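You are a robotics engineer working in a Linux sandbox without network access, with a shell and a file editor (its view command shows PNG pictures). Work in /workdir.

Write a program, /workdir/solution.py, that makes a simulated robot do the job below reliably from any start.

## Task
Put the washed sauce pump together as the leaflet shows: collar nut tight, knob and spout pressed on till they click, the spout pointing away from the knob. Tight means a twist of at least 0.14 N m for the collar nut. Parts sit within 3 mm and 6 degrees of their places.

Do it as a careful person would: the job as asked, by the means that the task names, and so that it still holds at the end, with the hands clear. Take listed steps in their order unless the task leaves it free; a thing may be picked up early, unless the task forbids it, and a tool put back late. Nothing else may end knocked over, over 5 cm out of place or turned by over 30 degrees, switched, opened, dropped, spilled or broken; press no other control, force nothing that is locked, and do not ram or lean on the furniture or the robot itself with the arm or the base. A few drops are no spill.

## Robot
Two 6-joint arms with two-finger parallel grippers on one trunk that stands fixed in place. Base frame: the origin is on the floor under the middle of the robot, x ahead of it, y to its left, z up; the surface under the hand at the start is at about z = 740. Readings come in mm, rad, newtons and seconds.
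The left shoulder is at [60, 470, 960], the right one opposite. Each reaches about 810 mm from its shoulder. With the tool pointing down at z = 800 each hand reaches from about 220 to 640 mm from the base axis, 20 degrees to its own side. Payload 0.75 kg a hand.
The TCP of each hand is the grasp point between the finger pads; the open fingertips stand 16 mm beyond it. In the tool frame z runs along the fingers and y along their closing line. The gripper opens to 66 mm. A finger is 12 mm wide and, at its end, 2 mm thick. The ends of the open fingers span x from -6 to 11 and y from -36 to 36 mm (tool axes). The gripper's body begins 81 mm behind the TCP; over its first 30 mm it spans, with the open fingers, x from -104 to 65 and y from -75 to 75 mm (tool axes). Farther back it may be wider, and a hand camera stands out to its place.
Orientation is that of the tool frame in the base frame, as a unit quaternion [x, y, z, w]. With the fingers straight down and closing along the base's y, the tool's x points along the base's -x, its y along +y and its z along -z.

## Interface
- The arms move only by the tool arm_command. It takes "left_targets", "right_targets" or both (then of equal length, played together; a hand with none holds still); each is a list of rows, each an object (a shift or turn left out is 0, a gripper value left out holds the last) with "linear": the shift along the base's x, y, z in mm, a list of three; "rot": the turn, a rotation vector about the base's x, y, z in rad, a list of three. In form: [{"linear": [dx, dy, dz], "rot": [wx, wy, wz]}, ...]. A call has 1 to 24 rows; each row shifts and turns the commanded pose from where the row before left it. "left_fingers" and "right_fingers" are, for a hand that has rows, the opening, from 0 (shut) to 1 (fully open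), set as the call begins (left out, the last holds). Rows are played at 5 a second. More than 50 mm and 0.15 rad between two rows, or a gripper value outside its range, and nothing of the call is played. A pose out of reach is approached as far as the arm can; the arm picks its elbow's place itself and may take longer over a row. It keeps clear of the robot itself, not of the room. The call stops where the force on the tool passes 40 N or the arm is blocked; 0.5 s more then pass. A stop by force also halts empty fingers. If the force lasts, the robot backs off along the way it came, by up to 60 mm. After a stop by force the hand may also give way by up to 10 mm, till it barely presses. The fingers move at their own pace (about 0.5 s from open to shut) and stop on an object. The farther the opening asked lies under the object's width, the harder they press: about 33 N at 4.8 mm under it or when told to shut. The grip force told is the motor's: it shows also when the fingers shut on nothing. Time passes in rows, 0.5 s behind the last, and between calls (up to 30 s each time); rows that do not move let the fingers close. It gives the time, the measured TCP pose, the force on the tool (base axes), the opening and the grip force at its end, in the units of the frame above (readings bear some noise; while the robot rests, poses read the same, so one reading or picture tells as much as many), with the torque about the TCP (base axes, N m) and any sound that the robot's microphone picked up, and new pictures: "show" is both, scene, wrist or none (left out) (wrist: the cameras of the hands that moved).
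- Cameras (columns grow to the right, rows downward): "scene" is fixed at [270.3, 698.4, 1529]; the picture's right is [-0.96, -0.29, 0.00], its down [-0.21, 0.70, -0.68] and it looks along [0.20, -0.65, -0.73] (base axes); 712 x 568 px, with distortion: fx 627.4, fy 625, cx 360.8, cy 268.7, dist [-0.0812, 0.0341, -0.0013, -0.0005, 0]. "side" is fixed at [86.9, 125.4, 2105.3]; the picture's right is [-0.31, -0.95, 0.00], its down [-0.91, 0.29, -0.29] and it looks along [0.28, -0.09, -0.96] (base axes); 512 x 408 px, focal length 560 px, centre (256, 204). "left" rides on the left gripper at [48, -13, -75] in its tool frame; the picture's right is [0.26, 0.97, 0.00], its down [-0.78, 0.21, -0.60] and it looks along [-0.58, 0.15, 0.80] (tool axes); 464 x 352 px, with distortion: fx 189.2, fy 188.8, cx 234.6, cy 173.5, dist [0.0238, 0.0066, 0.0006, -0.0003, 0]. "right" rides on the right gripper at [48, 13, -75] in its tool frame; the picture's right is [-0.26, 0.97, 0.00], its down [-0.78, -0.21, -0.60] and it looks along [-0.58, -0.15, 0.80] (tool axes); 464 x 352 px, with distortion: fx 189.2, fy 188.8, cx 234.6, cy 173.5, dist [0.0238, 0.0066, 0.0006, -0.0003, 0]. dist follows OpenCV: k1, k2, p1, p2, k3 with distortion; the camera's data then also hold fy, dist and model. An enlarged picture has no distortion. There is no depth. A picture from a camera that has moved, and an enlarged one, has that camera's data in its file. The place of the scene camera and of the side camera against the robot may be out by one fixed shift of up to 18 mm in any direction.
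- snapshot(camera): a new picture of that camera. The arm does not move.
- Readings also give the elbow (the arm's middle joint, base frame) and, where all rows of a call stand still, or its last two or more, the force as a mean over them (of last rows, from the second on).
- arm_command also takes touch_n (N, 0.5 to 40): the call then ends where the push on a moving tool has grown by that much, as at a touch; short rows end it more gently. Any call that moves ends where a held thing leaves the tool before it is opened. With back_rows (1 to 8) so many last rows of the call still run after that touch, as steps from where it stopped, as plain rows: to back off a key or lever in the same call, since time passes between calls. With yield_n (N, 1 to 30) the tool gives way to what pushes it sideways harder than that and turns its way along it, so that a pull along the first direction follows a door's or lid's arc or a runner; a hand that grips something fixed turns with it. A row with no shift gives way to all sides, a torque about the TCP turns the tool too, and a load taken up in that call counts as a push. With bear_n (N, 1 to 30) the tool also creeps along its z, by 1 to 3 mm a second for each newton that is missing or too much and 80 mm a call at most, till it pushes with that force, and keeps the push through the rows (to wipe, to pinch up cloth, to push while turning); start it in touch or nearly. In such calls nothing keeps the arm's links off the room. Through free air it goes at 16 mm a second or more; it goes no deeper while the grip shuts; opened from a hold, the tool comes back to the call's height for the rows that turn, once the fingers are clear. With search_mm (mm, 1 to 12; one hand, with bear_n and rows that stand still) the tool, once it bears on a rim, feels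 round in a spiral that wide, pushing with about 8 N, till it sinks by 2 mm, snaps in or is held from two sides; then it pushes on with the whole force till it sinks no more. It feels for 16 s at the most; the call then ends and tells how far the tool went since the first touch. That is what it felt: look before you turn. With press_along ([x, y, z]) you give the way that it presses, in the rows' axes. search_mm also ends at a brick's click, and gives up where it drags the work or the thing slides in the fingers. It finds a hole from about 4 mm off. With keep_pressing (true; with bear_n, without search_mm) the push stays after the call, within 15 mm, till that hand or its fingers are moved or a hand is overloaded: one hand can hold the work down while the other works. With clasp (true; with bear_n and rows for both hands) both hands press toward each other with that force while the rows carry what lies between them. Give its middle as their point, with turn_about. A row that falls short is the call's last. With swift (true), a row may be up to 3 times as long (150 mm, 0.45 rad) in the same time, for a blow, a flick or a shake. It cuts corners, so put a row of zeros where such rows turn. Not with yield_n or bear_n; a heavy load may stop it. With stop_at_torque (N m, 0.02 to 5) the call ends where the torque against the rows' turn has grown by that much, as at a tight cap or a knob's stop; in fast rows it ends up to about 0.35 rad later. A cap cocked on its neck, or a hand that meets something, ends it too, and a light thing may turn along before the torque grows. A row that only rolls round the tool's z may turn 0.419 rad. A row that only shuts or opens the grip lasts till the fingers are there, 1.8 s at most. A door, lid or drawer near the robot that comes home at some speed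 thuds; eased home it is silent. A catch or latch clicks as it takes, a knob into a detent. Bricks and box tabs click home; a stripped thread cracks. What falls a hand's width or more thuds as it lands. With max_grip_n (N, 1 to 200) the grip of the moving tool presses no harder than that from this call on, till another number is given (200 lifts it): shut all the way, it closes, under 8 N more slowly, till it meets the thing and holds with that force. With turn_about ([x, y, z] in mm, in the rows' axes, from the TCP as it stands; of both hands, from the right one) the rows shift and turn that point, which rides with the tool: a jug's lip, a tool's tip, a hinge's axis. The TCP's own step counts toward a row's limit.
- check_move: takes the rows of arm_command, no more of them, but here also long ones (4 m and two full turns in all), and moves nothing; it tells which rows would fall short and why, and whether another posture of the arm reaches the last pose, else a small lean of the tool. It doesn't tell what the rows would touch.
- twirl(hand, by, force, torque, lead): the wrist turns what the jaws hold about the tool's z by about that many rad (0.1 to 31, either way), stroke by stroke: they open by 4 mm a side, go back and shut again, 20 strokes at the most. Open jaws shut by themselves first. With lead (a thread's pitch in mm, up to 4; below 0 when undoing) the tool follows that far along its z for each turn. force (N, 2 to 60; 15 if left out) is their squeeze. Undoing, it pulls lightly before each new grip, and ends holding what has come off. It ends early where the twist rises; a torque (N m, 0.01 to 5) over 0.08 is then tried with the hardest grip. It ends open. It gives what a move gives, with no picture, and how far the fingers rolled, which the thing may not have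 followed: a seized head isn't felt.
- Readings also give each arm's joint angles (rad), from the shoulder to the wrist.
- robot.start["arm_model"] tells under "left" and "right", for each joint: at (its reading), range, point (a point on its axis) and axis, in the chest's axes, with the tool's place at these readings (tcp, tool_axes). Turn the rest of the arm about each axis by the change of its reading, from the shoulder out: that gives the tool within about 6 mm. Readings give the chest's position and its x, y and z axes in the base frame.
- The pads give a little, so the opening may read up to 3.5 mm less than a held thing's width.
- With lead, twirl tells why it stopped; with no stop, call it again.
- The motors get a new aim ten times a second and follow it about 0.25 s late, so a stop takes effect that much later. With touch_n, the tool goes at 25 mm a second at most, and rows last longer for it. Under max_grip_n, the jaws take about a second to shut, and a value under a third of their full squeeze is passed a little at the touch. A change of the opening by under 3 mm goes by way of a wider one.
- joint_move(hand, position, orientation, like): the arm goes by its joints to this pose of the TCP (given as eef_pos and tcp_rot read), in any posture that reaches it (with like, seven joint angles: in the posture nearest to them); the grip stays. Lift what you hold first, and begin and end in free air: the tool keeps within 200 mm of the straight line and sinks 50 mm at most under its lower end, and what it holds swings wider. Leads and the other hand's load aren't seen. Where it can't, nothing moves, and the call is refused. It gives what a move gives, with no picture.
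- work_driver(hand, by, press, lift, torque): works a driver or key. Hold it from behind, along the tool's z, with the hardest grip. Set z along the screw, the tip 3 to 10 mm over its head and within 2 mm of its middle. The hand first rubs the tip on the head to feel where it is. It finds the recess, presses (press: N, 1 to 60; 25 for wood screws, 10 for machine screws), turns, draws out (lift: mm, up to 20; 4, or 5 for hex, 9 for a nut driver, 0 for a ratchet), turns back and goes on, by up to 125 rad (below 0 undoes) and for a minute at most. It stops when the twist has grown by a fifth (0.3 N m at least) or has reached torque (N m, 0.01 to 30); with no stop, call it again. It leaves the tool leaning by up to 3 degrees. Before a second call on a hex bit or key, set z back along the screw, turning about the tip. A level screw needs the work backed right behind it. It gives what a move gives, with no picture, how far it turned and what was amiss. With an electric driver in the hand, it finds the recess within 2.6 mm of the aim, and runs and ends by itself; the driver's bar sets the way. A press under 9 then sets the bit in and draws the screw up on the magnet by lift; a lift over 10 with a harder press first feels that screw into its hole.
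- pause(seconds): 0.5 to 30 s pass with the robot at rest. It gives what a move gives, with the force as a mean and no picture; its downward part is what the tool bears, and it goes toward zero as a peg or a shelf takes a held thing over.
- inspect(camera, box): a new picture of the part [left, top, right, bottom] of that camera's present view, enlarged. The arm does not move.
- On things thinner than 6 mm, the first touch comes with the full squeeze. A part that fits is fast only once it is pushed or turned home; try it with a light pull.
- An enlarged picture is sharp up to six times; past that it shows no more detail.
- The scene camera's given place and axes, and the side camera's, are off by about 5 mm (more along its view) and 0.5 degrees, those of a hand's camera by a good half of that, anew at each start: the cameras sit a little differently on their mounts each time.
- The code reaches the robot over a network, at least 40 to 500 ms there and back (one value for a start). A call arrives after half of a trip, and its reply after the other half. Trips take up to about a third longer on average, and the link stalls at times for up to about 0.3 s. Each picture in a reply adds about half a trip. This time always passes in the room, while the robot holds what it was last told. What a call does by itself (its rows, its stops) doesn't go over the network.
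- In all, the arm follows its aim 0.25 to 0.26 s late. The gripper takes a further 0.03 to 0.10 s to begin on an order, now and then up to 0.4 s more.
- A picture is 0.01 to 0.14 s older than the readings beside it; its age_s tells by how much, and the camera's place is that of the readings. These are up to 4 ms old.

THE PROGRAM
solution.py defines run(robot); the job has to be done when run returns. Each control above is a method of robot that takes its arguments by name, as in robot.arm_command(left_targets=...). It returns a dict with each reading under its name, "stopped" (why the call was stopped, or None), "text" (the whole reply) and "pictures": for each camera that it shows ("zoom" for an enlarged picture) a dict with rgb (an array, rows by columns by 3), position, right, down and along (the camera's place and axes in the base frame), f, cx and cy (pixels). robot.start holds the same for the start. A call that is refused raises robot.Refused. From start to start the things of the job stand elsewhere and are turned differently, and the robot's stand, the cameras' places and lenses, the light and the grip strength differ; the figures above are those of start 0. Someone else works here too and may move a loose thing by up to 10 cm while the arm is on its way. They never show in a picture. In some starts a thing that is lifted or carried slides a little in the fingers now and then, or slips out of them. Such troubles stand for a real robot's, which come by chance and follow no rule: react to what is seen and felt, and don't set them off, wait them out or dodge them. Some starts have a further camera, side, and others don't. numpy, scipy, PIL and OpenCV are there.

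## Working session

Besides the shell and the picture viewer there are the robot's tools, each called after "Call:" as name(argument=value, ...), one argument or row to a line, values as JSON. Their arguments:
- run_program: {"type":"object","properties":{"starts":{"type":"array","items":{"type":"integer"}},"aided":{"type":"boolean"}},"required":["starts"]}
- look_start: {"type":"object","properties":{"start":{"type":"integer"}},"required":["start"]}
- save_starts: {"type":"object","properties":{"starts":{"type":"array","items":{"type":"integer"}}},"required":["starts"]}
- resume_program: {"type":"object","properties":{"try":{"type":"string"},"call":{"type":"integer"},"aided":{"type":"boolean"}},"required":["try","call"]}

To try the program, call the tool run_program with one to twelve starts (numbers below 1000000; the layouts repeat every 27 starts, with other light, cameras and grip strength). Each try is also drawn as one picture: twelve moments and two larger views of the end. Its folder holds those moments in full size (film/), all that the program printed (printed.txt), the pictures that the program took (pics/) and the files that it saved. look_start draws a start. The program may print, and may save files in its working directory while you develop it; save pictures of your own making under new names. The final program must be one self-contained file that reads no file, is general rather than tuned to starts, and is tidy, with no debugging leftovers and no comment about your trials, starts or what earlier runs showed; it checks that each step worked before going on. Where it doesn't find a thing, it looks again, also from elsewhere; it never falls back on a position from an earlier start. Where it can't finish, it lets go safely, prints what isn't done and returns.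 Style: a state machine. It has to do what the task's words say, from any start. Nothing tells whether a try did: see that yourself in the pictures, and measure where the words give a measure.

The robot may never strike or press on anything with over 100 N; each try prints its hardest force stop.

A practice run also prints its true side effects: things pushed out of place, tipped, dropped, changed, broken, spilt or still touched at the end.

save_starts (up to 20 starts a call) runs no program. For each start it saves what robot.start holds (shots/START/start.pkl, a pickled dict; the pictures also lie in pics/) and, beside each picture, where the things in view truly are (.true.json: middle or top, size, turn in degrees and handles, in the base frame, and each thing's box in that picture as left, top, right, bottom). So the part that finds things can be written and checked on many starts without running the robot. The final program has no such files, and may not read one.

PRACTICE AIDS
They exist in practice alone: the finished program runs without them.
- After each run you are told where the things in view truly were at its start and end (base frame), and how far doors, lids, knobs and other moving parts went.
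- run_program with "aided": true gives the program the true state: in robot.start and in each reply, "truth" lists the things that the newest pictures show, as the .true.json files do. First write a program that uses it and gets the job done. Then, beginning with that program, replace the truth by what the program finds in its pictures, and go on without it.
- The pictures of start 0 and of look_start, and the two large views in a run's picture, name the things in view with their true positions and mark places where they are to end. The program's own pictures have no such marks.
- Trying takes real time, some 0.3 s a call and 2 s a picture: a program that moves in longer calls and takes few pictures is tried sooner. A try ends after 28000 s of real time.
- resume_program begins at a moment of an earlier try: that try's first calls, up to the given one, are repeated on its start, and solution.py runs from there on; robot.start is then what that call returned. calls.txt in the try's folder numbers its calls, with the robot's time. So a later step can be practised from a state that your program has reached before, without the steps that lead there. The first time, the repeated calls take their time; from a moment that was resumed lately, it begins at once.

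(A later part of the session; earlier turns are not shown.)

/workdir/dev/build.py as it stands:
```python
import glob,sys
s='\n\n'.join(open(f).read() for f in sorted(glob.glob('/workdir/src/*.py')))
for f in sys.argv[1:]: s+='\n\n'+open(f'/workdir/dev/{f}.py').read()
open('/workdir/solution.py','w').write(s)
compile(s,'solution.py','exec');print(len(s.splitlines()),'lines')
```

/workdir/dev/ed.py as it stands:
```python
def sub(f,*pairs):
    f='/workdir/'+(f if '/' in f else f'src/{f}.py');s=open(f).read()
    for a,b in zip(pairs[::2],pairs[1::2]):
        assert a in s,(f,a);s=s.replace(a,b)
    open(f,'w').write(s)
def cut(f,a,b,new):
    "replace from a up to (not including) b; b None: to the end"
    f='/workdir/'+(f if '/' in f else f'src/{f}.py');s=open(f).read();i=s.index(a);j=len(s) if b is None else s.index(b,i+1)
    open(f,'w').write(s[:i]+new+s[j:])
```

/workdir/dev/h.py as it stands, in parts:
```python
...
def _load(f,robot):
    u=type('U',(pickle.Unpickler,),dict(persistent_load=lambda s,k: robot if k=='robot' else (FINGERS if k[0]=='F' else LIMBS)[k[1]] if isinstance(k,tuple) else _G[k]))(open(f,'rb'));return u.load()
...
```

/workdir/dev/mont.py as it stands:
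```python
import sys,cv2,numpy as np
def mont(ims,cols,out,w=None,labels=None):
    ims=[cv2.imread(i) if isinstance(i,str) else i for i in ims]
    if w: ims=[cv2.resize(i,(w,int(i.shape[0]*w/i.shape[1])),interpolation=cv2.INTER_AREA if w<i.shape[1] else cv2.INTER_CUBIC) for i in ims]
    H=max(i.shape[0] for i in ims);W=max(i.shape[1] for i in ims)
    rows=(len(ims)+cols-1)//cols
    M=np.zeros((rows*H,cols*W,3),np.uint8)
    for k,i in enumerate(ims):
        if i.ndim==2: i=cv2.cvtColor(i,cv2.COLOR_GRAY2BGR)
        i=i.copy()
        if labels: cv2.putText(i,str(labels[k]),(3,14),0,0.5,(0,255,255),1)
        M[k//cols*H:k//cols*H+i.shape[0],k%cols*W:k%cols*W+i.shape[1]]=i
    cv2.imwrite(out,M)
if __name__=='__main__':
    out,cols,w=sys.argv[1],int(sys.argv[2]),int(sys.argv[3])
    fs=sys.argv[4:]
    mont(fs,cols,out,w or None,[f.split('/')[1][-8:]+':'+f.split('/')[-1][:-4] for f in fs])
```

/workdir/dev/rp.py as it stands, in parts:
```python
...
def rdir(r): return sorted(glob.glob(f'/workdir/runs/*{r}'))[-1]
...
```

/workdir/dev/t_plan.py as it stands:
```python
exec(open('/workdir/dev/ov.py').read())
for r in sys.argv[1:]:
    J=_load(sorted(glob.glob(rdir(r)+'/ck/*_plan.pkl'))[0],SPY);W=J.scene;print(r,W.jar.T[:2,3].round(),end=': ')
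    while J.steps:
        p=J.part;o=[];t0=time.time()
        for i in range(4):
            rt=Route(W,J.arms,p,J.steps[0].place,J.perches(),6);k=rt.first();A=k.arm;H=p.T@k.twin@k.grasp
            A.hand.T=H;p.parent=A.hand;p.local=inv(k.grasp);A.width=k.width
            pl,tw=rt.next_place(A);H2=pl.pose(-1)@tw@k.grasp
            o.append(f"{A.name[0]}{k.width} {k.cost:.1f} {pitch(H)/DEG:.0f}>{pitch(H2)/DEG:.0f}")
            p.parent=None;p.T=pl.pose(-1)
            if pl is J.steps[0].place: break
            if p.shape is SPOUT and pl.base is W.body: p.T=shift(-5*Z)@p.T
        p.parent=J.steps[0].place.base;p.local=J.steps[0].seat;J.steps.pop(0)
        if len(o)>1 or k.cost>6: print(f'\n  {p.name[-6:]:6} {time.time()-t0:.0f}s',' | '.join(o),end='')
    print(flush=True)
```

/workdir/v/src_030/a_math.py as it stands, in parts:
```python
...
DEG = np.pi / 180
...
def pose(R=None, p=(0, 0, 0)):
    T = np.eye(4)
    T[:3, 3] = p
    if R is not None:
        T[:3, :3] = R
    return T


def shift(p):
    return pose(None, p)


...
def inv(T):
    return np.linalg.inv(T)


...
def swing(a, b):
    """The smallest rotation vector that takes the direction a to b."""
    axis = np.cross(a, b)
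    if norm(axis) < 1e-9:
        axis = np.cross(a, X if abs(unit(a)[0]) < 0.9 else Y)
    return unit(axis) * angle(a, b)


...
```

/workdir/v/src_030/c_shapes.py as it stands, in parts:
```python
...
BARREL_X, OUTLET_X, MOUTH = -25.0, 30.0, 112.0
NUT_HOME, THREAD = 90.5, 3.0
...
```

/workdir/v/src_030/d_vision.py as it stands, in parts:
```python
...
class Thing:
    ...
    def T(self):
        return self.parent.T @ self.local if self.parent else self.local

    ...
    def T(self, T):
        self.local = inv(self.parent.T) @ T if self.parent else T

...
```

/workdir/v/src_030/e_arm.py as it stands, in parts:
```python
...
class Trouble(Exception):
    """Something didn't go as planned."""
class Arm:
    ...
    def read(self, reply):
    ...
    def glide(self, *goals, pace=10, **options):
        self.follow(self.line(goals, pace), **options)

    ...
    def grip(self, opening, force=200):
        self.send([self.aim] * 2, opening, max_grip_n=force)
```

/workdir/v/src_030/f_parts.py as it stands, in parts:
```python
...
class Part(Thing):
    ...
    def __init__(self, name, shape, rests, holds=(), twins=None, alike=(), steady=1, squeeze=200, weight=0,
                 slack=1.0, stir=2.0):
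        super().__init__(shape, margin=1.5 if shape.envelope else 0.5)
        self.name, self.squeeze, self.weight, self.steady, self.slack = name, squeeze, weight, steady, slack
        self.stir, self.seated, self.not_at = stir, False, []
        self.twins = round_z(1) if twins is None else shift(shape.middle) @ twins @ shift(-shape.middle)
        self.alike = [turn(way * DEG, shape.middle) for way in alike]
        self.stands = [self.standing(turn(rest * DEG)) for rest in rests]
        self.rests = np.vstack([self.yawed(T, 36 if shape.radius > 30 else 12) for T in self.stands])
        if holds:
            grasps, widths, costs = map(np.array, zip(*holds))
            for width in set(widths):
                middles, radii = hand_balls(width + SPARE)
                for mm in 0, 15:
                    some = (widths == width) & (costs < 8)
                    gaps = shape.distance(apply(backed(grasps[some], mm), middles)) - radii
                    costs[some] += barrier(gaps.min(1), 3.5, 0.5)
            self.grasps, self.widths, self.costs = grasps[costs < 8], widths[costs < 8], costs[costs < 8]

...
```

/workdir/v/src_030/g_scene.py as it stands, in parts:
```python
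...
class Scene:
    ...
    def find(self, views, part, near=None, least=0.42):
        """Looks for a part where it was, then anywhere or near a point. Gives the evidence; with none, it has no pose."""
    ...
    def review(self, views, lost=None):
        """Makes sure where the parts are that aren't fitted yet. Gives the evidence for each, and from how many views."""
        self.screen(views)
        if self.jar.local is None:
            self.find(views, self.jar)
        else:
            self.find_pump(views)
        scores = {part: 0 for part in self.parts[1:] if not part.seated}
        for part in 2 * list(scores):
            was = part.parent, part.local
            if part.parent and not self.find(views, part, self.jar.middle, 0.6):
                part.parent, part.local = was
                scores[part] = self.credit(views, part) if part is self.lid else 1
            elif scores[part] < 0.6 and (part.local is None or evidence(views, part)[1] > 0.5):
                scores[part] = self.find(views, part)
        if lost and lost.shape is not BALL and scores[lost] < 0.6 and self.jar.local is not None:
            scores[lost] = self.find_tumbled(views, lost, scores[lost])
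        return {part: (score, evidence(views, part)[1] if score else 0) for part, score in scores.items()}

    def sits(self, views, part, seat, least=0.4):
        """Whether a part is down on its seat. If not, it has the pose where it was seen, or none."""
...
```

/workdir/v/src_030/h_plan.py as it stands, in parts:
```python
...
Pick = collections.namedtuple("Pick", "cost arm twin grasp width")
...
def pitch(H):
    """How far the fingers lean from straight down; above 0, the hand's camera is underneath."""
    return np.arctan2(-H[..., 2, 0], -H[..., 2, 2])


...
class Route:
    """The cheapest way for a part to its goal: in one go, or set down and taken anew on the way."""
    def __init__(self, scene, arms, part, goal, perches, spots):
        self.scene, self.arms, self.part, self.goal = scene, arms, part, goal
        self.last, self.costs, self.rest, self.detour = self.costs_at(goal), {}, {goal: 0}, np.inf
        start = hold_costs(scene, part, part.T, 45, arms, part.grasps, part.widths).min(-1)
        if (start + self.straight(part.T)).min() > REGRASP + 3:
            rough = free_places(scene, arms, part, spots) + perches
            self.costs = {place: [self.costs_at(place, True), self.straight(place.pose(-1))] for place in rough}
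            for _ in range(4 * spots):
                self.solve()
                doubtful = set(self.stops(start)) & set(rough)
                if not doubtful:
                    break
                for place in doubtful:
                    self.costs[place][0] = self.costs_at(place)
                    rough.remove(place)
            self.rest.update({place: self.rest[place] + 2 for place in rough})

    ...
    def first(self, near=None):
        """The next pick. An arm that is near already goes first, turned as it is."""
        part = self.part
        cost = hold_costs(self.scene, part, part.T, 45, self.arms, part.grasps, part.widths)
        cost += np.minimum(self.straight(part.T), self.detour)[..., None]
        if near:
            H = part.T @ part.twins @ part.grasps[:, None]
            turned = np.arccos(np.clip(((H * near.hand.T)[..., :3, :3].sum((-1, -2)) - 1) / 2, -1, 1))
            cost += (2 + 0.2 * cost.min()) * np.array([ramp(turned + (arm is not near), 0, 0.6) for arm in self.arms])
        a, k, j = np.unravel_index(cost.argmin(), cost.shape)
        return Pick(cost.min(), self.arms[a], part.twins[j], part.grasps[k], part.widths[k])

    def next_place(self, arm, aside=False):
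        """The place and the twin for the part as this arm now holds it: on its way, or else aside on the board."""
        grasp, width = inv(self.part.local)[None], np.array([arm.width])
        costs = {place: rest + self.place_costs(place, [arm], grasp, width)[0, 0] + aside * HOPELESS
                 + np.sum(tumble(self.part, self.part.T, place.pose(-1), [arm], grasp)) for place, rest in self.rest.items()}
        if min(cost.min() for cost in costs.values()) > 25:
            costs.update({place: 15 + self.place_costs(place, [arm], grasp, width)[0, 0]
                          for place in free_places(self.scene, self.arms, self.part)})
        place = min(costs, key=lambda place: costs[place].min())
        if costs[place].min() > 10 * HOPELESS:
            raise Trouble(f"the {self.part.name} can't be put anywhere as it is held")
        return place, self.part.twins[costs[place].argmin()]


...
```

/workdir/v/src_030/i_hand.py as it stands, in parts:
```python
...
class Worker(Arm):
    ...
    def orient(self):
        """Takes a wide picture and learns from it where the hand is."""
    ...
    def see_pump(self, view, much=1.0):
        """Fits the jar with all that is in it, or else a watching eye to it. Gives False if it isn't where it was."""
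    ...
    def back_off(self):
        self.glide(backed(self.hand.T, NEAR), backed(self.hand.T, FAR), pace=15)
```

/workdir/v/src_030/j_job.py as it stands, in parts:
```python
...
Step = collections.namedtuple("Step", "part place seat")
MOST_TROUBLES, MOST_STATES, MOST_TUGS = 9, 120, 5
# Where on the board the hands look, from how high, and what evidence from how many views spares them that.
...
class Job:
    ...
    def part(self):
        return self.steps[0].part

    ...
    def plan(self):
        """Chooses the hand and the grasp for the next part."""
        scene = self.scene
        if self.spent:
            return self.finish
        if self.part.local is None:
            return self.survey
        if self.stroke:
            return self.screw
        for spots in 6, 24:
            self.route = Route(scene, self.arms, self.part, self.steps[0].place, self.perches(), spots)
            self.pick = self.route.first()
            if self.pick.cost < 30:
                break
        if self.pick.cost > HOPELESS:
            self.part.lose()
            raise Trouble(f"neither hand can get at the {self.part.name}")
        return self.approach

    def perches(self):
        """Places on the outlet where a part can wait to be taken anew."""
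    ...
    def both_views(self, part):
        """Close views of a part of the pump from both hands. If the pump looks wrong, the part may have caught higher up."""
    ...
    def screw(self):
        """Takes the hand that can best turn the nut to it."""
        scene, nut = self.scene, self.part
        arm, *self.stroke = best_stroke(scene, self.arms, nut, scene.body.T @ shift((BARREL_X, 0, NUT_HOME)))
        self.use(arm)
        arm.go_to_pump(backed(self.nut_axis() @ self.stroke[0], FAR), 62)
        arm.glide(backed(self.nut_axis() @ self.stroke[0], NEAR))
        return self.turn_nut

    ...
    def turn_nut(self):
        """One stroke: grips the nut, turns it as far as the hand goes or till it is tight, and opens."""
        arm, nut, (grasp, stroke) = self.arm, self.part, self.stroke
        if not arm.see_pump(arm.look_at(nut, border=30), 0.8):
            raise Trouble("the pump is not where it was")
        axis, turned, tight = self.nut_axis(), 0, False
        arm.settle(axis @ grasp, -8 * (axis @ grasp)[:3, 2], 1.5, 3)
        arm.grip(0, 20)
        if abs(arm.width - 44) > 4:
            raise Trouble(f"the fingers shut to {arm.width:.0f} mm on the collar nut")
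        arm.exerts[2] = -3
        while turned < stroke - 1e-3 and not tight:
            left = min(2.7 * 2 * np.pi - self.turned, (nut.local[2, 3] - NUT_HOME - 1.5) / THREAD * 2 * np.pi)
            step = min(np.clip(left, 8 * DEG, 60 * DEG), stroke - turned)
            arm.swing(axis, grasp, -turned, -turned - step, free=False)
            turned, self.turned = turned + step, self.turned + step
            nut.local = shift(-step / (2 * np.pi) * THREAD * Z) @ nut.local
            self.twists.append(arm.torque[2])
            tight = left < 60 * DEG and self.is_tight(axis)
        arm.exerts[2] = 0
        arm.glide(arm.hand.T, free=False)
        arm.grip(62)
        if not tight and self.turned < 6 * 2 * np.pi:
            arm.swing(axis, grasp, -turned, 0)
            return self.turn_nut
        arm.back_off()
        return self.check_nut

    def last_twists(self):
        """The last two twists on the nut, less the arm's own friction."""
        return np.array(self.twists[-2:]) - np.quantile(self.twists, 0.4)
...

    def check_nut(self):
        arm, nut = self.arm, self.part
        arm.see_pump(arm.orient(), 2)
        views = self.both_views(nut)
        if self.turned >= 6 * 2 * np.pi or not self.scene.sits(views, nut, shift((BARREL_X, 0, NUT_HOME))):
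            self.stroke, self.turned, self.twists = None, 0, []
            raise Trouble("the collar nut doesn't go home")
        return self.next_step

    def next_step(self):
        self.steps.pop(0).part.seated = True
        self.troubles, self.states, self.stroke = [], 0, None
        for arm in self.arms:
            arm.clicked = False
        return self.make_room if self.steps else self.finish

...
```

```bash
cd /workdir && cat > /tmp/e1.py <<'EOF'
exec(open('/workdir/dev/ed.py').read())
sub('h_plan',
'''        self.scene, self.arms, self.part, self.goal = scene, arms, part, goal
''','''        self.scene, self.arms, self.part, self.goal, self.total = scene, arms, part, goal, 0
''',
'''        a, k, j = np.unravel_index(cost.argmin(), cost.shape)
        return Pick(cost.min(), self.arms[a], part.twins[j], part.grasps[k], part.widths[k])
''','''        (a, k, j), self.total = np.unravel_index(cost.argmin(), cost.shape), cost.min()
        return Pick(self.total, self.arms[a], part.twins[j], part.grasps[k], part.widths[k])
''',
'''        if min(cost.min() for cost in costs.values()) > 25:
            costs.update({place: 15 + self.place_costs''','''        if min(cost.min() for cost in costs.values()) > self.total + 20:
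            costs.update({place: self.total + 10 + self.place_costs''')
sub('f_parts','self.stir, self.seated, self.not_at = stir, False, []','self.stir, self.seated, self.screwed_on, self.not_at = stir, False, False, []')
sub('g_scene','if part.parent and not self.find(views, part, self.jar.middle, 0.6):','if part.parent and (part.screwed_on or not self.find(views, part, self.jar.middle, 0.6)):')
sub('j_job',
'MOST_TROUBLES, MOST_STATES, MOST_TUGS = 9, 120, 5','MOST_TROUBLES, MOST_STATES, MOST_TUGS, MOST_TURNED = 9, 120, 5, 6 * 2 * np.pi',
'''        if self.stroke:
            return self.screw''','''        if self.part.screwed_on:
            return self.screw''',
'if self.pick.cost < 30:','if self.pick.cost < 14:',
'''        scene, nut = self.scene, self.part
        arm, *self.stroke''','''        scene, nut = self.scene, self.part
        nut.screwed_on = True
        arm, *self.stroke''',
'''        arm.grip(62)
        if not tight and self.turned < 6 * 2 * np.pi:
            arm.swing(axis, grasp, -turned, 0)
            return self.turn_nut
        arm.back_off()
        return self.check_nut
''','''        arm.grip(62)
        if tight or self.turned >= MOST_TURNED:
            arm.back_off()
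            return self.check_nut
        clear = shift((15 + max((axis @ grasp - arm.hand.T)[2, 3], 0)) * Z)
        arm.glide(clear @ arm.hand.T, free=False)
        arm.swing(clear @ axis, grasp, -turned, 0)
        return self.turn_nut
''',
'self.troubles, self.states, self.stroke = [], 0, None','self.troubles, self.states = [], 0')
cut('j_job','    def check_nut(self):','    def next_step','''    def check_nut(self):
        """Sees whether the nut is home. Only a nut that never took the thread may be lifted and put on anew."""
        arm, nut, home = self.arm, self.part, shift((BARREL_X, 0, NUT_HOME))
        arm.see_pump(arm.orient(), 2)
        if self.scene.sits(self.both_views(nut), nut, home) and self.turned < MOST_TURNED:
            return self.next_step
        if nut.local is None:
            nut.parent, nut.local = self.scene.body, home
        elif self.turned >= MOST_TURNED and nut.local[2, 3] > NUT_HOME + 7:
            nut.screwed_on, self.turned, self.twists = False, 0, []
        raise Trouble("the collar nut doesn't go home")

''')
EOF
python3 /tmp/e1.py && python3 dev/build.py h && W=170 dev/lg 030_start93 0 9999 | grep -n "turn_nut" | head -3; cat dev/rp.py | head -60
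```

```text
2607 lines
import sys;sys.path.insert(0,'/workdir/dev')
import glob,os
for _f in sorted(glob.glob('/workdir/src/*.py'))+['/workdir/dev/h.py']: exec(compile(open(_f).read(),_f,'exec'))
from mont import mont
def rdir(r): return sorted(glob.glob(f'/workdir/runs/*{r}'))[-1]
def replay(r,ck,out='/workdir/v/rp'):
    d=rdir(r);f=sorted(glob.glob(f'{d}/ck/{ck}*.pkl'))[0];job=_load(f,Spy(None,int(os.path.basename(f).split('_')[0]),out,d));SPY.job=job;return job
def rec(r,n): return pickle.load(open(f'{rdir(r)}/rec/{n:03d}.pkl','rb'))
def snap(r,n,d=None):
    "view and things as they were believed after picture n"
    S=pickle.load(open(f'{d or rdir(r)}/dbg/{n:03d}.pkl','rb'));shapes={p.name:p for p in make_parts()} if not hasattr(snap,'s') else snap.s;snap.s=shapes
    th=[]
    for name,T,held in S['things']:
        t=copy.copy(shapes[name]) if name in shapes else Thing(BOARD if name=='board' else LEAFLET);t.local=T;t.name=name;t.held=held;th.append(t)
    F=[Thing(s,T,None,1.2) for s,T in zip(FINGERS*2,S['fingers'])]
    for f in F: f.name='finger'
    v=View(list(rec(r,n)[2]['pictures'].values())[0],Thing(None,S['eye']),th+F);v.n=n;v.things={t.name:t for t in th};return v
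def fitdims(samples,build,p,rounds=(10,8,6,5,4,3,3,3),fixed=(),known=spread(1.5,3)):
    "samples: (view,thing); build(dict)->Shape"
    from scipy.spatial import cKDTree
    keys=[k for k in p if k not in fixed];B=lambda p: build(types.SimpleNamespace(**p))
    for reach in rounds:
        S=B(p);E=[B(dict(p,**{k:p[k]+1e-4})).edge for k in keys];tr=[cKDTree(e) for e in E];L=[]
        for v,t in samples:
            t.shape=S;l=outlines([v],[t],500)
            if not l: continue
            l=l[0];l.measure(reach);J=[]
            for e,k in zip(E,tr):
                d,j=k.query(l.points);J.append(dot(((e[j]-l.points)*1e4*(d<.01)[:,None])@t.T[:3,:3].T,l.pull))
            l.J=np.c_[l.lever(t),np.array(J).T];l.c=np.r_[6*len(L)+np.arange(6),np.arange(-len(keys),0)];L.append(l)
        N=6*len(L)+len(keys);step=np.zeros(N)
        for w in np.geomspace(.6*reach,max(.2*reach,.8),6):
            H=np.diag(np.r_[np.tile(np.diag(known),len(L)),np.ones(len(keys))/.5**2]);g=np.zeros(N)
            for l in L:
                t,wt=l.match(l.J@step[l.c],w);W=l.J.T*(wt/max(.6,w/2)**2);H[np.ix_(l.c,l.c)]+=W@l.J;g[l.c]+=W@t
            step=np.linalg.solve(H,g)
        for l in L: l.thing.T=nudge(l.thing.T,step[l.c[:6]])
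        for k,x in zip(keys,step[-len(keys):]): p[k]+=x
    S=B(p)
    for v,t in samples: t.shape=S
    sd=np.sqrt(np.diag(inv(H)))[-len(keys):];print(' '.join(f'{k}={p[k]:.2f}'+'?'*int(s>.2) for k,s in zip(keys,sd)),np.mean([support([v],[t]) for v,t in samples]).round(2))
def crop(v,t,size=380,things=None):
    uv=v.project(apply(t.T,t.shape.touch))[0];c=(uv.min(0)+uv.max(0))/2;h=np.ptp(uv,axis=0).max()*.56;k=size/2/h
    im=cv2.warpAffine((255*(v.rgb[:,:,::-1]/255)**.5).astype('uint8'),np.c_[np.eye(2)*k,(h-c)*k],(size,size),flags=cv2.INTER_CUBIC)
    for l in outlines([v],things or [t],200):
        for p,b in zip(l.pixels()[0],l.border): cv2.circle(im,tuple(int(x) for x in (p-c+h)*k*16),14,(0,0,255) if b else (255,255,0),-1,cv2.LINE_AA,4)
    return im
def pics(state,part,runs='022_start*'):
    o=[]
    for d in sorted(glob.glob('/workdir/runs/'+runs)):
        L=[l.split() for l in open(d+'/log.txt') if 'real=' in l]
        for a,b in zip(L,L[1:]):
            if re.match(state,a[1]) and part in ' '.join(a[2:4]): o+=[(os.path.basename(d),n) for n in range(int(a[0])+1,int(b[0])+1) if os.path.exists(f'{d}/dbg/{n:03d}.pkl') and rec(os.path.basename(d),n)[0]=='inspect']
    return o
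```

```bash
cd /workdir && echo 'Part.screwed_on=False' >> dev/rp.py && cat > /tmp/t1.py <<'EOF'
exec(open('/workdir/dev/ov.py').read())
J=_load(rdir('030_start84')+'/ck/063_plan.pkl',SPY);W=J.scene;p=J.part
print(p.name,p.T[:3,3].round(),W.jar.T[:3,3].round())
for i in range(4):
    t0=time.time()
    for spots in 6,24:
        rt=Route(W,J.arms,p,J.steps[0].place,J.perches(),spots);k=rt.first();print(spots,k.cost,time.time()-t0)
        if k.cost<14: break
    A=k.arm;H=p.T@k.twin@k.grasp
    A.hand.T=H;p.parent=A.hand;p.local=inv(k.grasp);A.width=k.width
    pl,tw=rt.next_place(A);H2=pl.pose(-1)@tw@k.grasp
    print(f"{A.name[0]}{k.width} {k.cost:.1f} {pitch(H)/DEG:.0f}>{pitch(H2)/DEG:.0f}",pl.pose(-1)[:3,3].round(),pl is J.steps[0].place)
    p.parent=None;p.T=pl.pose(-1)
    if pl is J.steps[0].place: break
EOF
python3 /tmp/t1.py; python3 dev/t_plan.py 030_start93 030_start86 030_start87 2>&1 | tail -20
```

```text
lid [589. 149. 751.] [ 572. -108.  749.]
6 25.83442622399105 0.5634200572967529
24 25.83442622399105 2.6707966327667236
l4 25.8 8>7 [433. -60. 752.] False
6 1.5779059325286267 0.04466414451599121
r4 1.6 30>29 [ 573. -107.  835.] True
030_start93 [618.  68.]: 
  p body 6s r23 7.2 30>30 | l32 3.3 45>45
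  lunger 1s l10 6.4 -2>-97
  spout  7s r12 20.3 -30>141 | r12 10.5 60>61 | l24 3.1 67>67
030_start86 [505.   4.]: 
  lid    1s l4 6.0 -0>0 | l4 1.8 23>22
  spout  4s r24 7.8 20>-83 | r24 1.5 52>53
030_start87 [473.  -5.]: 
```

```bash
cd /workdir && cp -r src v/src_031 && cat dev/cfg.json && python3 dev/build.py h && df -h . | tail -1
```

```text
{"troubles":7,"noside":0.4,"drops":0}
2607 lines
/dev/vda        252G   43G   40G  52% /
```

Call:
run_program(
  starts=[84,93,69,97,71,72,73,67],
  aided=true,
)

```text
start 84: the program ran to its end; ended at 1228 s after 648 calls; force stops 0; side effects: none; picture: runs/031_start84/film.png
truly, at the start (base frame, mm): pump body middle [571.0, -272.0, 808.0], turned -166.0 degrees; jar lid middle [591.0, 155.0, 768.0], turned -96.0 degrees; valve ball middle [440.0, -192.0, 766.0], turned 90.0 degrees; valve ball middle [440.0, -245.0, 766.0], turned 90.0 degrees; pump spring middle [367.0, -17.0, 762.0], turned 34.0 degrees; pump plunger middle [447.0, -154.0, 799.0], turned 39.0 degrees; portion ring middle [495.0, 170.0, 758.0], turned -26.0 degrees; portion ring middle [479.0, 104.0, 758.0], turned 136.0 degrees; collar nut middle [390.0, 76.0, 766.0], turned -103.0 degrees; plunger knob middle [402.0, 200.0, 763.0], turned -18.0 degrees; pump spout middle [543.0, -396.0, 764.0], turned -166.0 degrees; sauce jar middle [575.0, -100.0, 799.0], turned -90.0 degrees; draining board middle [525.0, -100.0, 757.0], turned -90.0 degrees; red napkin middle [436.0, 356.0, 765.0], its own corners [[456.0, 343.0, 743.0], [363.0, 436.0, 743.0], [357.0, 393.0, 743.0], [432.0, 308.0, 743.0]], 24% lying open
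truly, at the end (base frame, mm): pump body middle [576.0, -100.0, 816.0], turned -90.0 degrees; jar lid middle [576.0, -101.0, 856.0], turned -90.0 degrees; pump spring middle [576.0, -75.0, 808.0], turned 77.0 degrees; pump plunger middle [577.0, -76.0, 878.0], turned -30.0 degrees; portion ring middle [576.0, -76.0, 884.0], turned 60.0 degrees; portion ring middle [576.0, -76.0, 896.0], turned 96.0 degrees; collar nut middle [576.0, -76.0, 864.0], turned -173.0 degrees; plunger knob middle [577.0, -76.0, 924.0], turned -107.0 degrees; pump spout middle [576.0, -163.0, 888.0], turned -91.0 degrees; red napkin middle [436.0, 356.0, 765.0], its own corners [[456.0, 343.0, 743.0], [363.0, 436.0, 743.0], [357.0, 393.0, 743.0], [432.0, 308.0, 743.0]], 24% lying open
The pump is put together: the collar nut took 0.36 N m, knob and spout clicked.

start 93: the program ran to its end; ended at 1553 s after 774 calls; force stops 4, the hardest at 40 N; side effects: none; picture: runs/031_start93/film.png
truly, at the start (base frame, mm): pump body middle [590.0, -204.0, 808.0], turned 140.0 degrees; jar lid middle [703.0, 270.0, 768.0], turned -124.0 degrees; valve ball middle [490.0, -42.0, 766.0], turned 90.0 degrees; valve ball middle [490.0, -95.0, 766.0], turned 90.0 degrees; pump spring middle [393.0, 117.0, 762.0], turned 115.0 degrees; pump plunger middle [364.0, -38.0, 747.0], turned 84.0 degrees; portion ring middle [452.0, -127.0, 758.0], turned 94.0 degrees; portion ring middle [527.0, -87.0, 758.0], turned -72.0 degrees; collar nut middle [532.0, 216.0, 766.0], turned -21.0 degrees; plunger knob middle [454.0, 253.0, 763.0], turned -111.0 degrees; pump spout middle [435.0, -191.0, 760.0], turned -48.0 degrees
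truly, at the end (base frame, mm): pump body middle [619.0, 34.0, 825.0], turned -96.0 degrees; jar lid middle [623.0, 33.0, 865.0], turned -95.0 degrees; pump spring middle [620.0, 57.0, 816.0], turned 53.0 degrees; pump plunger middle [630.0, 60.0, 885.0], turned -79.0 degrees; portion ring middle [633.0, 61.0, 903.0], turned 116.0 degrees; portion ring middle [631.0, 61.0, 891.0], turned -66.0 degrees; collar nut middle [627.0, 60.0, 872.0], turned -84.0 degrees; plunger knob middle [636.0, 62.0, 931.0], turned 114.0 degrees; pump spout middle [620.0, -25.0, 900.0], turned -98.0 degrees; red napkin middle [486.0, 506.0, 765.0], its own corners [[506.0, 493.0, 743.0], [413.0, 586.0, 743.0], [407.0, 543.0, 743.0], [482.0, 458.0, 743.0]], 24% lying open
The pump is put together: the collar nut took 0.29 N m, knob and spout clicked.

start 69: the program ran to its end; ended at 1444 s after 741 calls; force stops 0; side effects: none; picture: runs/031_start69/film.png
truly, at the start (base frame, mm): pump body middle [691.0, -225.0, 759.0], turned 114.0 degrees; jar lid middle [535.0, 55.0, 768.0], turned -90.0 degrees; valve ball middle [390.0, -242.0, 766.0], turned 90.0 degrees; valve ball middle [390.0, -295.0, 766.0], turned 90.0 degrees; pump spring middle [370.0, -207.0, 774.0], turned 136.0 degrees; pump plunger middle [628.0, 77.0, 787.0], turned 61.0 degrees; portion ring middle [364.0, -77.0, 758.0], turned 76.0 degrees; portion ring middle [595.0, -394.0, 758.0], turned 57.0 degrees; collar nut middle [316.0, 100.0, 760.0], turned -161.0 degrees; plunger knob middle [446.0, 175.0, 754.0], turned -4.0 degrees; pump spout middle [378.0, -411.0, 764.0], turned 86.0 degrees; sauce jar middle [525.0, -150.0, 799.0], turned -90.0 degrees; draining board middle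 [475.0, -150.0, 757.0], turned -90.0 degrees; red napkin middle [386.0, 306.0, 765.0], its own corners [[406.0, 293.0, 743.0], [313.0, 386.0, 743.0], [307.0, 343.0, 743.0], [382.0, 258.0, 743.0]], 24% lying open; folded teal t-shirt middle [478.0, -714.0, 769.0], turned -89.0 degrees; folded teal t-shirt middle [495.0, -709.0, 749.0], turned -91.0 degrees
truly, at the end (base frame, mm): pump body middle [522.0, -149.0, 816.0], turned -92.0 degrees; jar lid middle [522.0, -150.0, 856.0], turned -93.0 degrees; pump spring middle [522.0, -124.0, 808.0], turned 127.0 degrees; pump plunger middle [522.0, -125.0, 878.0], turned -9.0 degrees; portion ring middle [523.0, -125.0, 896.0], turned 37.0 degrees; portion ring middle [523.0, -125.0, 884.0], turned 108.0 degrees; collar nut middle [523.0, -125.0, 864.0], turned 171.0 degrees; plunger knob middle [522.0, -125.0, 924.0], turned -138.0 degrees; pump spout middle [520.0, -212.0, 888.0], turned -91.0 degrees; red napkin middle [386.0, 306.0, 765.0], its own corners [[406.0, 293.0, 743.0], [313.0, 386.0, 743.0], [307.0, 343.0, 743.0], [382.0, 258.0, 743.0]], 24% lying open; blue glass cloth middle [541.0, 433.0, 765.0], its own corners [[471.0, 434.0, 745.0], [511.0, 371.0, 743.0], [594.0, 382.0, 743.0], [527.0, 454.0, 743.0]], 23% lying open
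The pump is put together: the collar nut took 0.24 N m, knob and spout clicked.

start 97: the program ran to its end; ended at 1117 s after 593 calls; force stops 0; side effects: none; picture: runs/031_start97/film.png
truly, at the start (base frame, mm): pump body middle [601.0, -101.0, 808.0], turned -55.0 degrees; jar lid middle [552.0, 271.0, 768.0], turned -40.0 degrees; valve ball middle [390.0, -42.0, 766.0], turned 90.0 degrees; valve ball middle [390.0, -95.0, 766.0], turned 90.0 degrees; pump spring middle [316.0, 216.0, 762.0], turned 35.0 degrees; pump plunger middle [303.0, 54.0, 787.0], turned 115.0 degrees; portion ring middle [449.0, -26.0, 758.0], turned -104.0 degrees; portion ring middle [507.0, -242.0, 758.0], turned -76.0 degrees; collar nut middle [293.0, 321.0, 754.0], turned 59.0 degrees; plunger knob middle [374.0, 304.0, 763.0], turned 163.0 degrees; pump spout middle [342.0, -82.0, 762.0], turned 6.0 degrees; sauce jar middle [525.0, 50.0, 799.0], turned -90.0 degrees; draining board middle [475.0, 50.0, 757.0], turned -90.0 degrees
truly, at the end (base frame, mm): pump body middle [526.0, 52.0, 816.0], turned -91.0 degrees; jar lid middle [526.0, 50.0, 856.0], turned -91.0 degrees; pump spring middle [527.0, 75.0, 808.0], turned -37.0 degrees; pump plunger middle [526.0, 75.0, 878.0], turned -146.0 degrees; portion ring middle [526.0, 75.0, 884.0], turned -152.0 degrees; portion ring middle [526.0, 75.0, 896.0], turned 9.0 degrees; collar nut middle [526.0, 75.0, 864.0], turned -52.0 degrees; plunger knob middle [526.0, 75.0, 924.0], turned -94.0 degrees; pump spout middle [524.0, -11.0, 888.0], turned -91.0 degrees; folded teal t-shirt middle [478.0, -514.0, 769.0], turned -89.0 degrees; red napkin middle [386.0, 506.0, 765.0], its own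 corners [[406.0, 493.0, 743.0], [313.0, 586.0, 743.0], [307.0, 543.0, 743.0], [382.0, 458.0, 743.0]], 24% lying open; folded teal t-shirt middle [495.0, -509.0, 749.0], turned -91.0 degrees
The pump is put together: the collar nut took 0.39 N m, knob and spout clicked.

start 71: the program ran to its end; ended at 1280 s after 704 calls; force stops 0; side effects: none; picture: runs/031_start71/film.png
truly, at the start (base frame, mm): pump body middle [581.0, -116.0, 808.0], turned -120.0 degrees; jar lid middle [568.0, 313.0, 768.0], turned 96.0 degrees; valve ball middle [390.0, -42.0, 766.0], turned 90.0 degrees; valve ball middle [390.0, -95.0, 766.0], turned 90.0 degrees; pump spring middle [297.0, 202.0, 762.0], turned -140.0 degrees; pump plunger middle [471.0, 293.0, 799.0], turned -85.0 degrees; portion ring middle [629.0, 105.0, 746.0], turned -167.0 degrees; portion ring middle [500.0, 188.0, 758.0], turned -98.0 degrees; collar nut middle [353.0, 143.0, 766.0], turned -168.0 degrees; plunger knob middle [434.0, 186.0, 763.0], turned 11.0 degrees; pump spout middle [350.0, -193.0, 755.0], turned -6.0 degrees; sauce jar middle [525.0, 50.0, 799.0], turned -90.0 degrees; draining board middle [475.0, 50.0, 757.0], turned -90.0 degrees
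truly, at the end (base frame, mm): pump body middle [431.0, 53.0, 816.0], turned -90.0 degrees; jar lid middle [432.0, 52.0, 856.0], turned -89.0 degrees; pump spring middle [432.0, 77.0, 808.0], turned 123.0 degrees; pump plunger middle [431.0, 77.0, 878.0], turned 64.0 degrees; portion ring middle [432.0, 76.0, 896.0], turned 117.0 degrees; portion ring middle [432.0, 76.0, 884.0], turned 32.0 degrees; collar nut middle [431.0, 76.0, 864.0], turned -140.0 degrees; plunger knob middle [431.0, 77.0, 924.0], turned 47.0 degrees; pump spout middle [433.0, -10.0, 888.0], turned -88.0 degrees; red napkin middle [386.0, 506.0, 765.0], its own corners [[406.0, 493.0, 743.0], [313.0, 586.0, 743.0], [307.0, 543.0, 743.0], [382.0, 458.0, 743.0]], 24% lying open; folded teal t-shirt middle [478.0, -514.0, 769.0], turned -89.0 degrees; folded teal t-shirt middle [495.0, -509.0, 749.0], turned -91.0 degrees
The pump is put together: the collar nut took 0.29 N m, knob and spout clicked.

start 72: the program ran to its end; ended at 1366 s after 665 calls; force stops 0; side effects: none; picture: runs/031_start72/film.png
truly, at the start (base frame, mm): pump body middle [476.0, -316.0, 808.0], turned 35.0 degrees; jar lid middle [585.0, 155.0, 768.0], turned -90.0 degrees; valve ball middle [440.0, -142.0, 766.0], turned 90.0 degrees; valve ball middle [440.0, -195.0, 766.0], turned 90.0 degrees; pump spring middle [347.0, 226.0, 762.0], turned -169.0 degrees; pump plunger middle [663.0, 182.0, 799.0], turned 99.0 degrees; portion ring middle [387.0, 51.0, 758.0], turned -116.0 degrees; portion ring middle [366.0, -59.0, 746.0], turned -177.0 degrees; collar nut middle [615.0, -191.0, 766.0], turned 50.0 degrees; plunger knob middle [370.0, 105.0, 754.0], turned 25.0 degrees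; pump spout middle [377.0, -370.0, 751.0], turned -28.0 degrees; sauce jar middle [575.0, -50.0, 799.0], turned -90.0 degrees; draining board middle [525.0, -50.0, 757.0], turned -90.0 degrees; folded teal t-shirt middle [528.0, -614.0, 769.0], turned -89.0 degrees; folded teal t-shirt middle [545.0, -609.0, 749.0], turned -91.0 degrees
truly, at the end (base frame, mm): pump body middle [575.0, -48.0, 816.0], turned -92.0 degrees; jar lid middle [576.0, -49.0, 856.0], turned -91.0 degrees; pump spring middle [576.0, -25.0, 808.0], turned 80.0 degrees; pump plunger middle [577.0, -24.0, 878.0], turned 56.0 degrees; portion ring middle [576.0, -24.0, 884.0], turned -158.0 degrees; portion ring middle [577.0, -24.0, 896.0], turned 102.0 degrees; collar nut middle [576.0, -24.0, 864.0], turned 10.0 degrees; plunger knob middle [577.0, -24.0, 924.0], turned -42.0 degrees; pump spout middle [574.0, -111.0, 888.0], turned -91.0 degrees; red napkin middle [436.0, 406.0, 765.0], its own corners [[456.0, 393.0, 743.0], [363.0, 486.0, 743.0], [357.0, 443.0, 743.0], [432.0, 358.0, 743.0]], 24% lying open
The pump is put together: the collar nut took 0.39 N m, knob and spout clicked.

start 73: the program ran to its end; ended at 1521 s after 756 calls; force stops 0; side effects: none; picture: runs/031_start73/film.png
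truly, at the start (base frame, mm): pump body middle [359.0, -29.0, 796.0], turned -95.0 degrees; jar lid middle [611.0, 279.0, 768.0], turned -44.0 degrees; valve ball middle [440.0, -92.0, 766.0], turned 90.0 degrees; valve ball middle [440.0, -145.0, 766.0], turned 90.0 degrees; pump spring middle [366.0, 161.0, 762.0], turned 175.0 degrees; pump plunger middle [681.0, 26.0, 787.0], turned 16.0 degrees; portion ring middle [374.0, -285.0, 746.0], turned -178.0 degrees; portion ring middle [467.0, 114.0, 758.0], turned -15.0 degrees; collar nut middle [368.0, -168.0, 761.0], turned -93.0 degrees; plunger knob middle [484.0, 288.0, 763.0], turned 38.0 degrees; pump spout middle [593.0, -277.0, 762.0], turned 145.0 degrees; draining board middle [525.0, 0.0, 757.0], turned -90.0 degrees; sauce jar middle [575.0, 0.0, 799.0], turned -90.0 degrees
truly, at the end (base frame, mm): pump body middle [571.0, -56.0, 816.0], turned -87.0 degrees; jar lid middle [571.0, -57.0, 856.0], turned -88.0 degrees; pump spring middle [570.0, -33.0, 808.0], turned 154.0 degrees; pump plunger middle [570.0, -33.0, 878.0], turned 37.0 degrees; portion ring middle [569.0, -33.0, 896.0], turned -147.0 degrees; portion ring middle [570.0, -33.0, 884.0], turned -29.0 degrees; collar nut middle [570.0, -32.0, 864.0], turned 148.0 degrees; plunger knob middle [570.0, -33.0, 924.0], turned -20.0 degrees; pump spout middle [574.0, -119.0, 888.0], turned -87.0 degrees; red napkin middle [436.0, 456.0, 765.0], its own corners [[456.0, 443.0, 743.0], [363.0, 536.0, 743.0], [357.0, 493.0, 743.0], [432.0, 408.0, 743.0]], 24% lying open
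The pump is put together: the collar nut took 0.29 N m, knob and spout clicked.

start 67: the program ran to its end; ended at 1388 s after 630 calls; force stops 0; side effects: none; picture: runs/031_start67/film.png
truly, at the start (base frame, mm): pump body middle [607.0, -316.0, 808.0], turned -116.0 degrees; jar lid middle [555.0, 81.0, 768.0], turned -176.0 degrees; valve ball middle [390.0, -192.0, 766.0], turned 90.0 degrees; valve ball middle [390.0, -245.0, 766.0], turned 90.0 degrees; pump spring middle [309.0, 195.0, 751.0], turned -89.0 degrees; pump plunger middle [322.0, -42.0, 787.0], turned -174.0 degrees; portion ring middle [378.0, -1.0, 758.0], turned -60.0 degrees; portion ring middle [336.0, -97.0, 758.0], turned -50.0 degrees; collar nut middle [475.0, -242.0, 766.0], turned 79.0 degrees; plunger knob middle [430.0, 86.0, 763.0], turned -137.0 degrees; pump spout middle [297.0, -210.0, 750.0], turned 131.0 degrees; sauce jar middle [525.0, -100.0, 799.0], turned -90.0 degrees; draining board middle [475.0, -100.0, 757.0], turned -90.0 degrees; folded teal t-shirt middle [478.0, -664.0, 769.0], turned -89.0 degrees; folded teal t-shirt middle [495.0, -659.0, 749.0], turned -91.0 degrees; red napkin middle [386.0, 356.0, 765.0], its own corners [[406.0, 343.0, 743.0], [313.0, 436.0, 743.0], [307.0, 393.0, 743.0], [382.0, 308.0, 743.0]], 24% lying open
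truly, at the end (base frame, mm): pump body middle [527.0, -98.0, 816.0], turned -91.0 degrees; jar lid middle [526.0, -99.0, 856.0], turned -90.0 degrees; valve ball middle [527.0, -74.0, 787.0], turned 29.0 degrees; valve ball middle [526.0, -129.0, 841.0], turned -15.0 degrees; pump spring middle [528.0, -74.0, 808.0], turned -67.0 degrees; pump plunger middle [527.0, -73.0, 878.0], turned 79.0 degrees; portion ring middle [528.0, -74.0, 884.0], turned -80.0 degrees; portion ring middle [528.0, -73.0, 896.0], turned -21.0 degrees; collar nut middle [527.0, -74.0, 864.0], turned 0.0 degrees; plunger knob middle [527.0, -73.0, 924.0], turned 178.0 degrees; pump spout middle [526.0, -161.0, 888.0], turned -91.0 degrees; red napkin middle [386.0, 356.0, 765.0], its own corners [[406.0, 343.0, 743.0], [313.0, 436.0, 743.0], [307.0, 393.0, 743.0], [382.0, 308.0, 743.0]], 24% lying open
The pump is put together: the collar nut took 0.28 N m, knob and spout clicked.
```

```bash
cd /workdir; W=170 dev/tb 031 'CAMERAS|TUG|tumbled|ASKEW'
```

```text
== 031_start67 625 FINISH  right t=1368 real=2077 cpu=324 mem=264
 0 CAMERAS scene right left
625 ASKEW 0.15
== 031_start69 735 FINISH  right t=1422 real=2348 cpu=346 mem=259
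 0 CAMERAS scene right left
 41 TROUBLE the pump body doesn't go in
    41 true [515 -330 782] t95 y94 mine [502. -338. 784.]
 50 TROUBLE the pump body doesn't go in
    50 true [508 -321 776] t93 y-174 mine [502. -335. 779.]
 57 TROUBLE the pump body doesn't go in
    57 true [506 -333 777] t91 y98 mine [501. -337. 782.]
 64 TROUBLE the pump body doesn't go in
    64 true [509 -328 776] t94 y-173 mine [504. -335. 781.]
735 ASKEW 0.03
== 031_start71 698 FINISH  right t=1258 real=2104 cpu=369 mem=386
 0 CAMERAS scene right left side
 35 TUG pump body right t=73
 52 TUG [-90. -0.5 0.] [-0.3 0.2 -4.1]
698 ASKEW 0.10
== 031_start72 660 FINISH  right t=1346 real=2133 cpu=302 mem=340
 0 CAMERAS scene right left side
512 TROUBLE the ring is no longer in front of the hand
   512 true [576 -24 808] t0 y80 [576 -24 884] t0 y-158 [328 -24 746] t0 y171 mine [379. -51. 746.]
660 ASKEW 0.42
== 031_start73 750 FINISH  right t=1499 real=2393 cpu=344 mem=376
 0 CAMERAS scene right left side
 39 TUG pump body right t=72
 51 TUG [-0.3 -60. -0.] [7.8 7.4 -1.7]
274 TROUBLE neither hand can get at the plunger
   274 true [681 26 787] t0 y16 mine None
296 tumbled plunger 0.59 0.79 [689. 23. 787.] 0.06
750 ASKEW 0.35
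== 031_start84 642 FINISH  right t=1205 real=1967 cpu=298 mem=336
 0 CAMERAS scene right left side
642 ASKEW 0.25
== 031_start93 768 FINISH  left t=1531 real=2417 cpu=370 mem=269
 0 CAMERAS scene right left
664 TROUBLE the left arm was stopped in row 3 (left hand): the force on the tool passed its limit at 40 N (the readings are from after the stop); the commanded pose is no
   664 true [591 8 897] t5 y-155 mine [586. 25. 896.]
666 TROUBLE the left arm was stopped in row 4 (left hand): the force on the tool passed its limit at 40 N (the readings are from after the stop); the commanded pose is no
   666 true [590 6 912] t11 y-158 mine [585. 26. 910.]
668 TROUBLE the left arm was stopped in row 3 (left hand): the force on the tool passed its limit at 40 N (the readings are from after the stop); the commanded pose is no
   668 true [590 6 919] t12 y-158 mine [585. 26. 917.]
670 TROUBLE the left arm was stopped in row 4 (left hand): the force on the tool passed its limit at 40 N (the readings are from after the stop); the commanded pose is no
   670 true [594 8 933] t13 y-159 mine [590. 29. 932.]
679 tumbled spout 0.42 0.74 [586. 11. 901.] 7.27
696 tumbled spout 0.46 0.72 [586. 11. 902.] 5.50
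768 ASKEW 0.73
== 031_start97 587 FINISH  right t=1094 real=1848 cpu=285 mem=290
 0 CAMERAS scene right left
587 ASKEW 1.25
```

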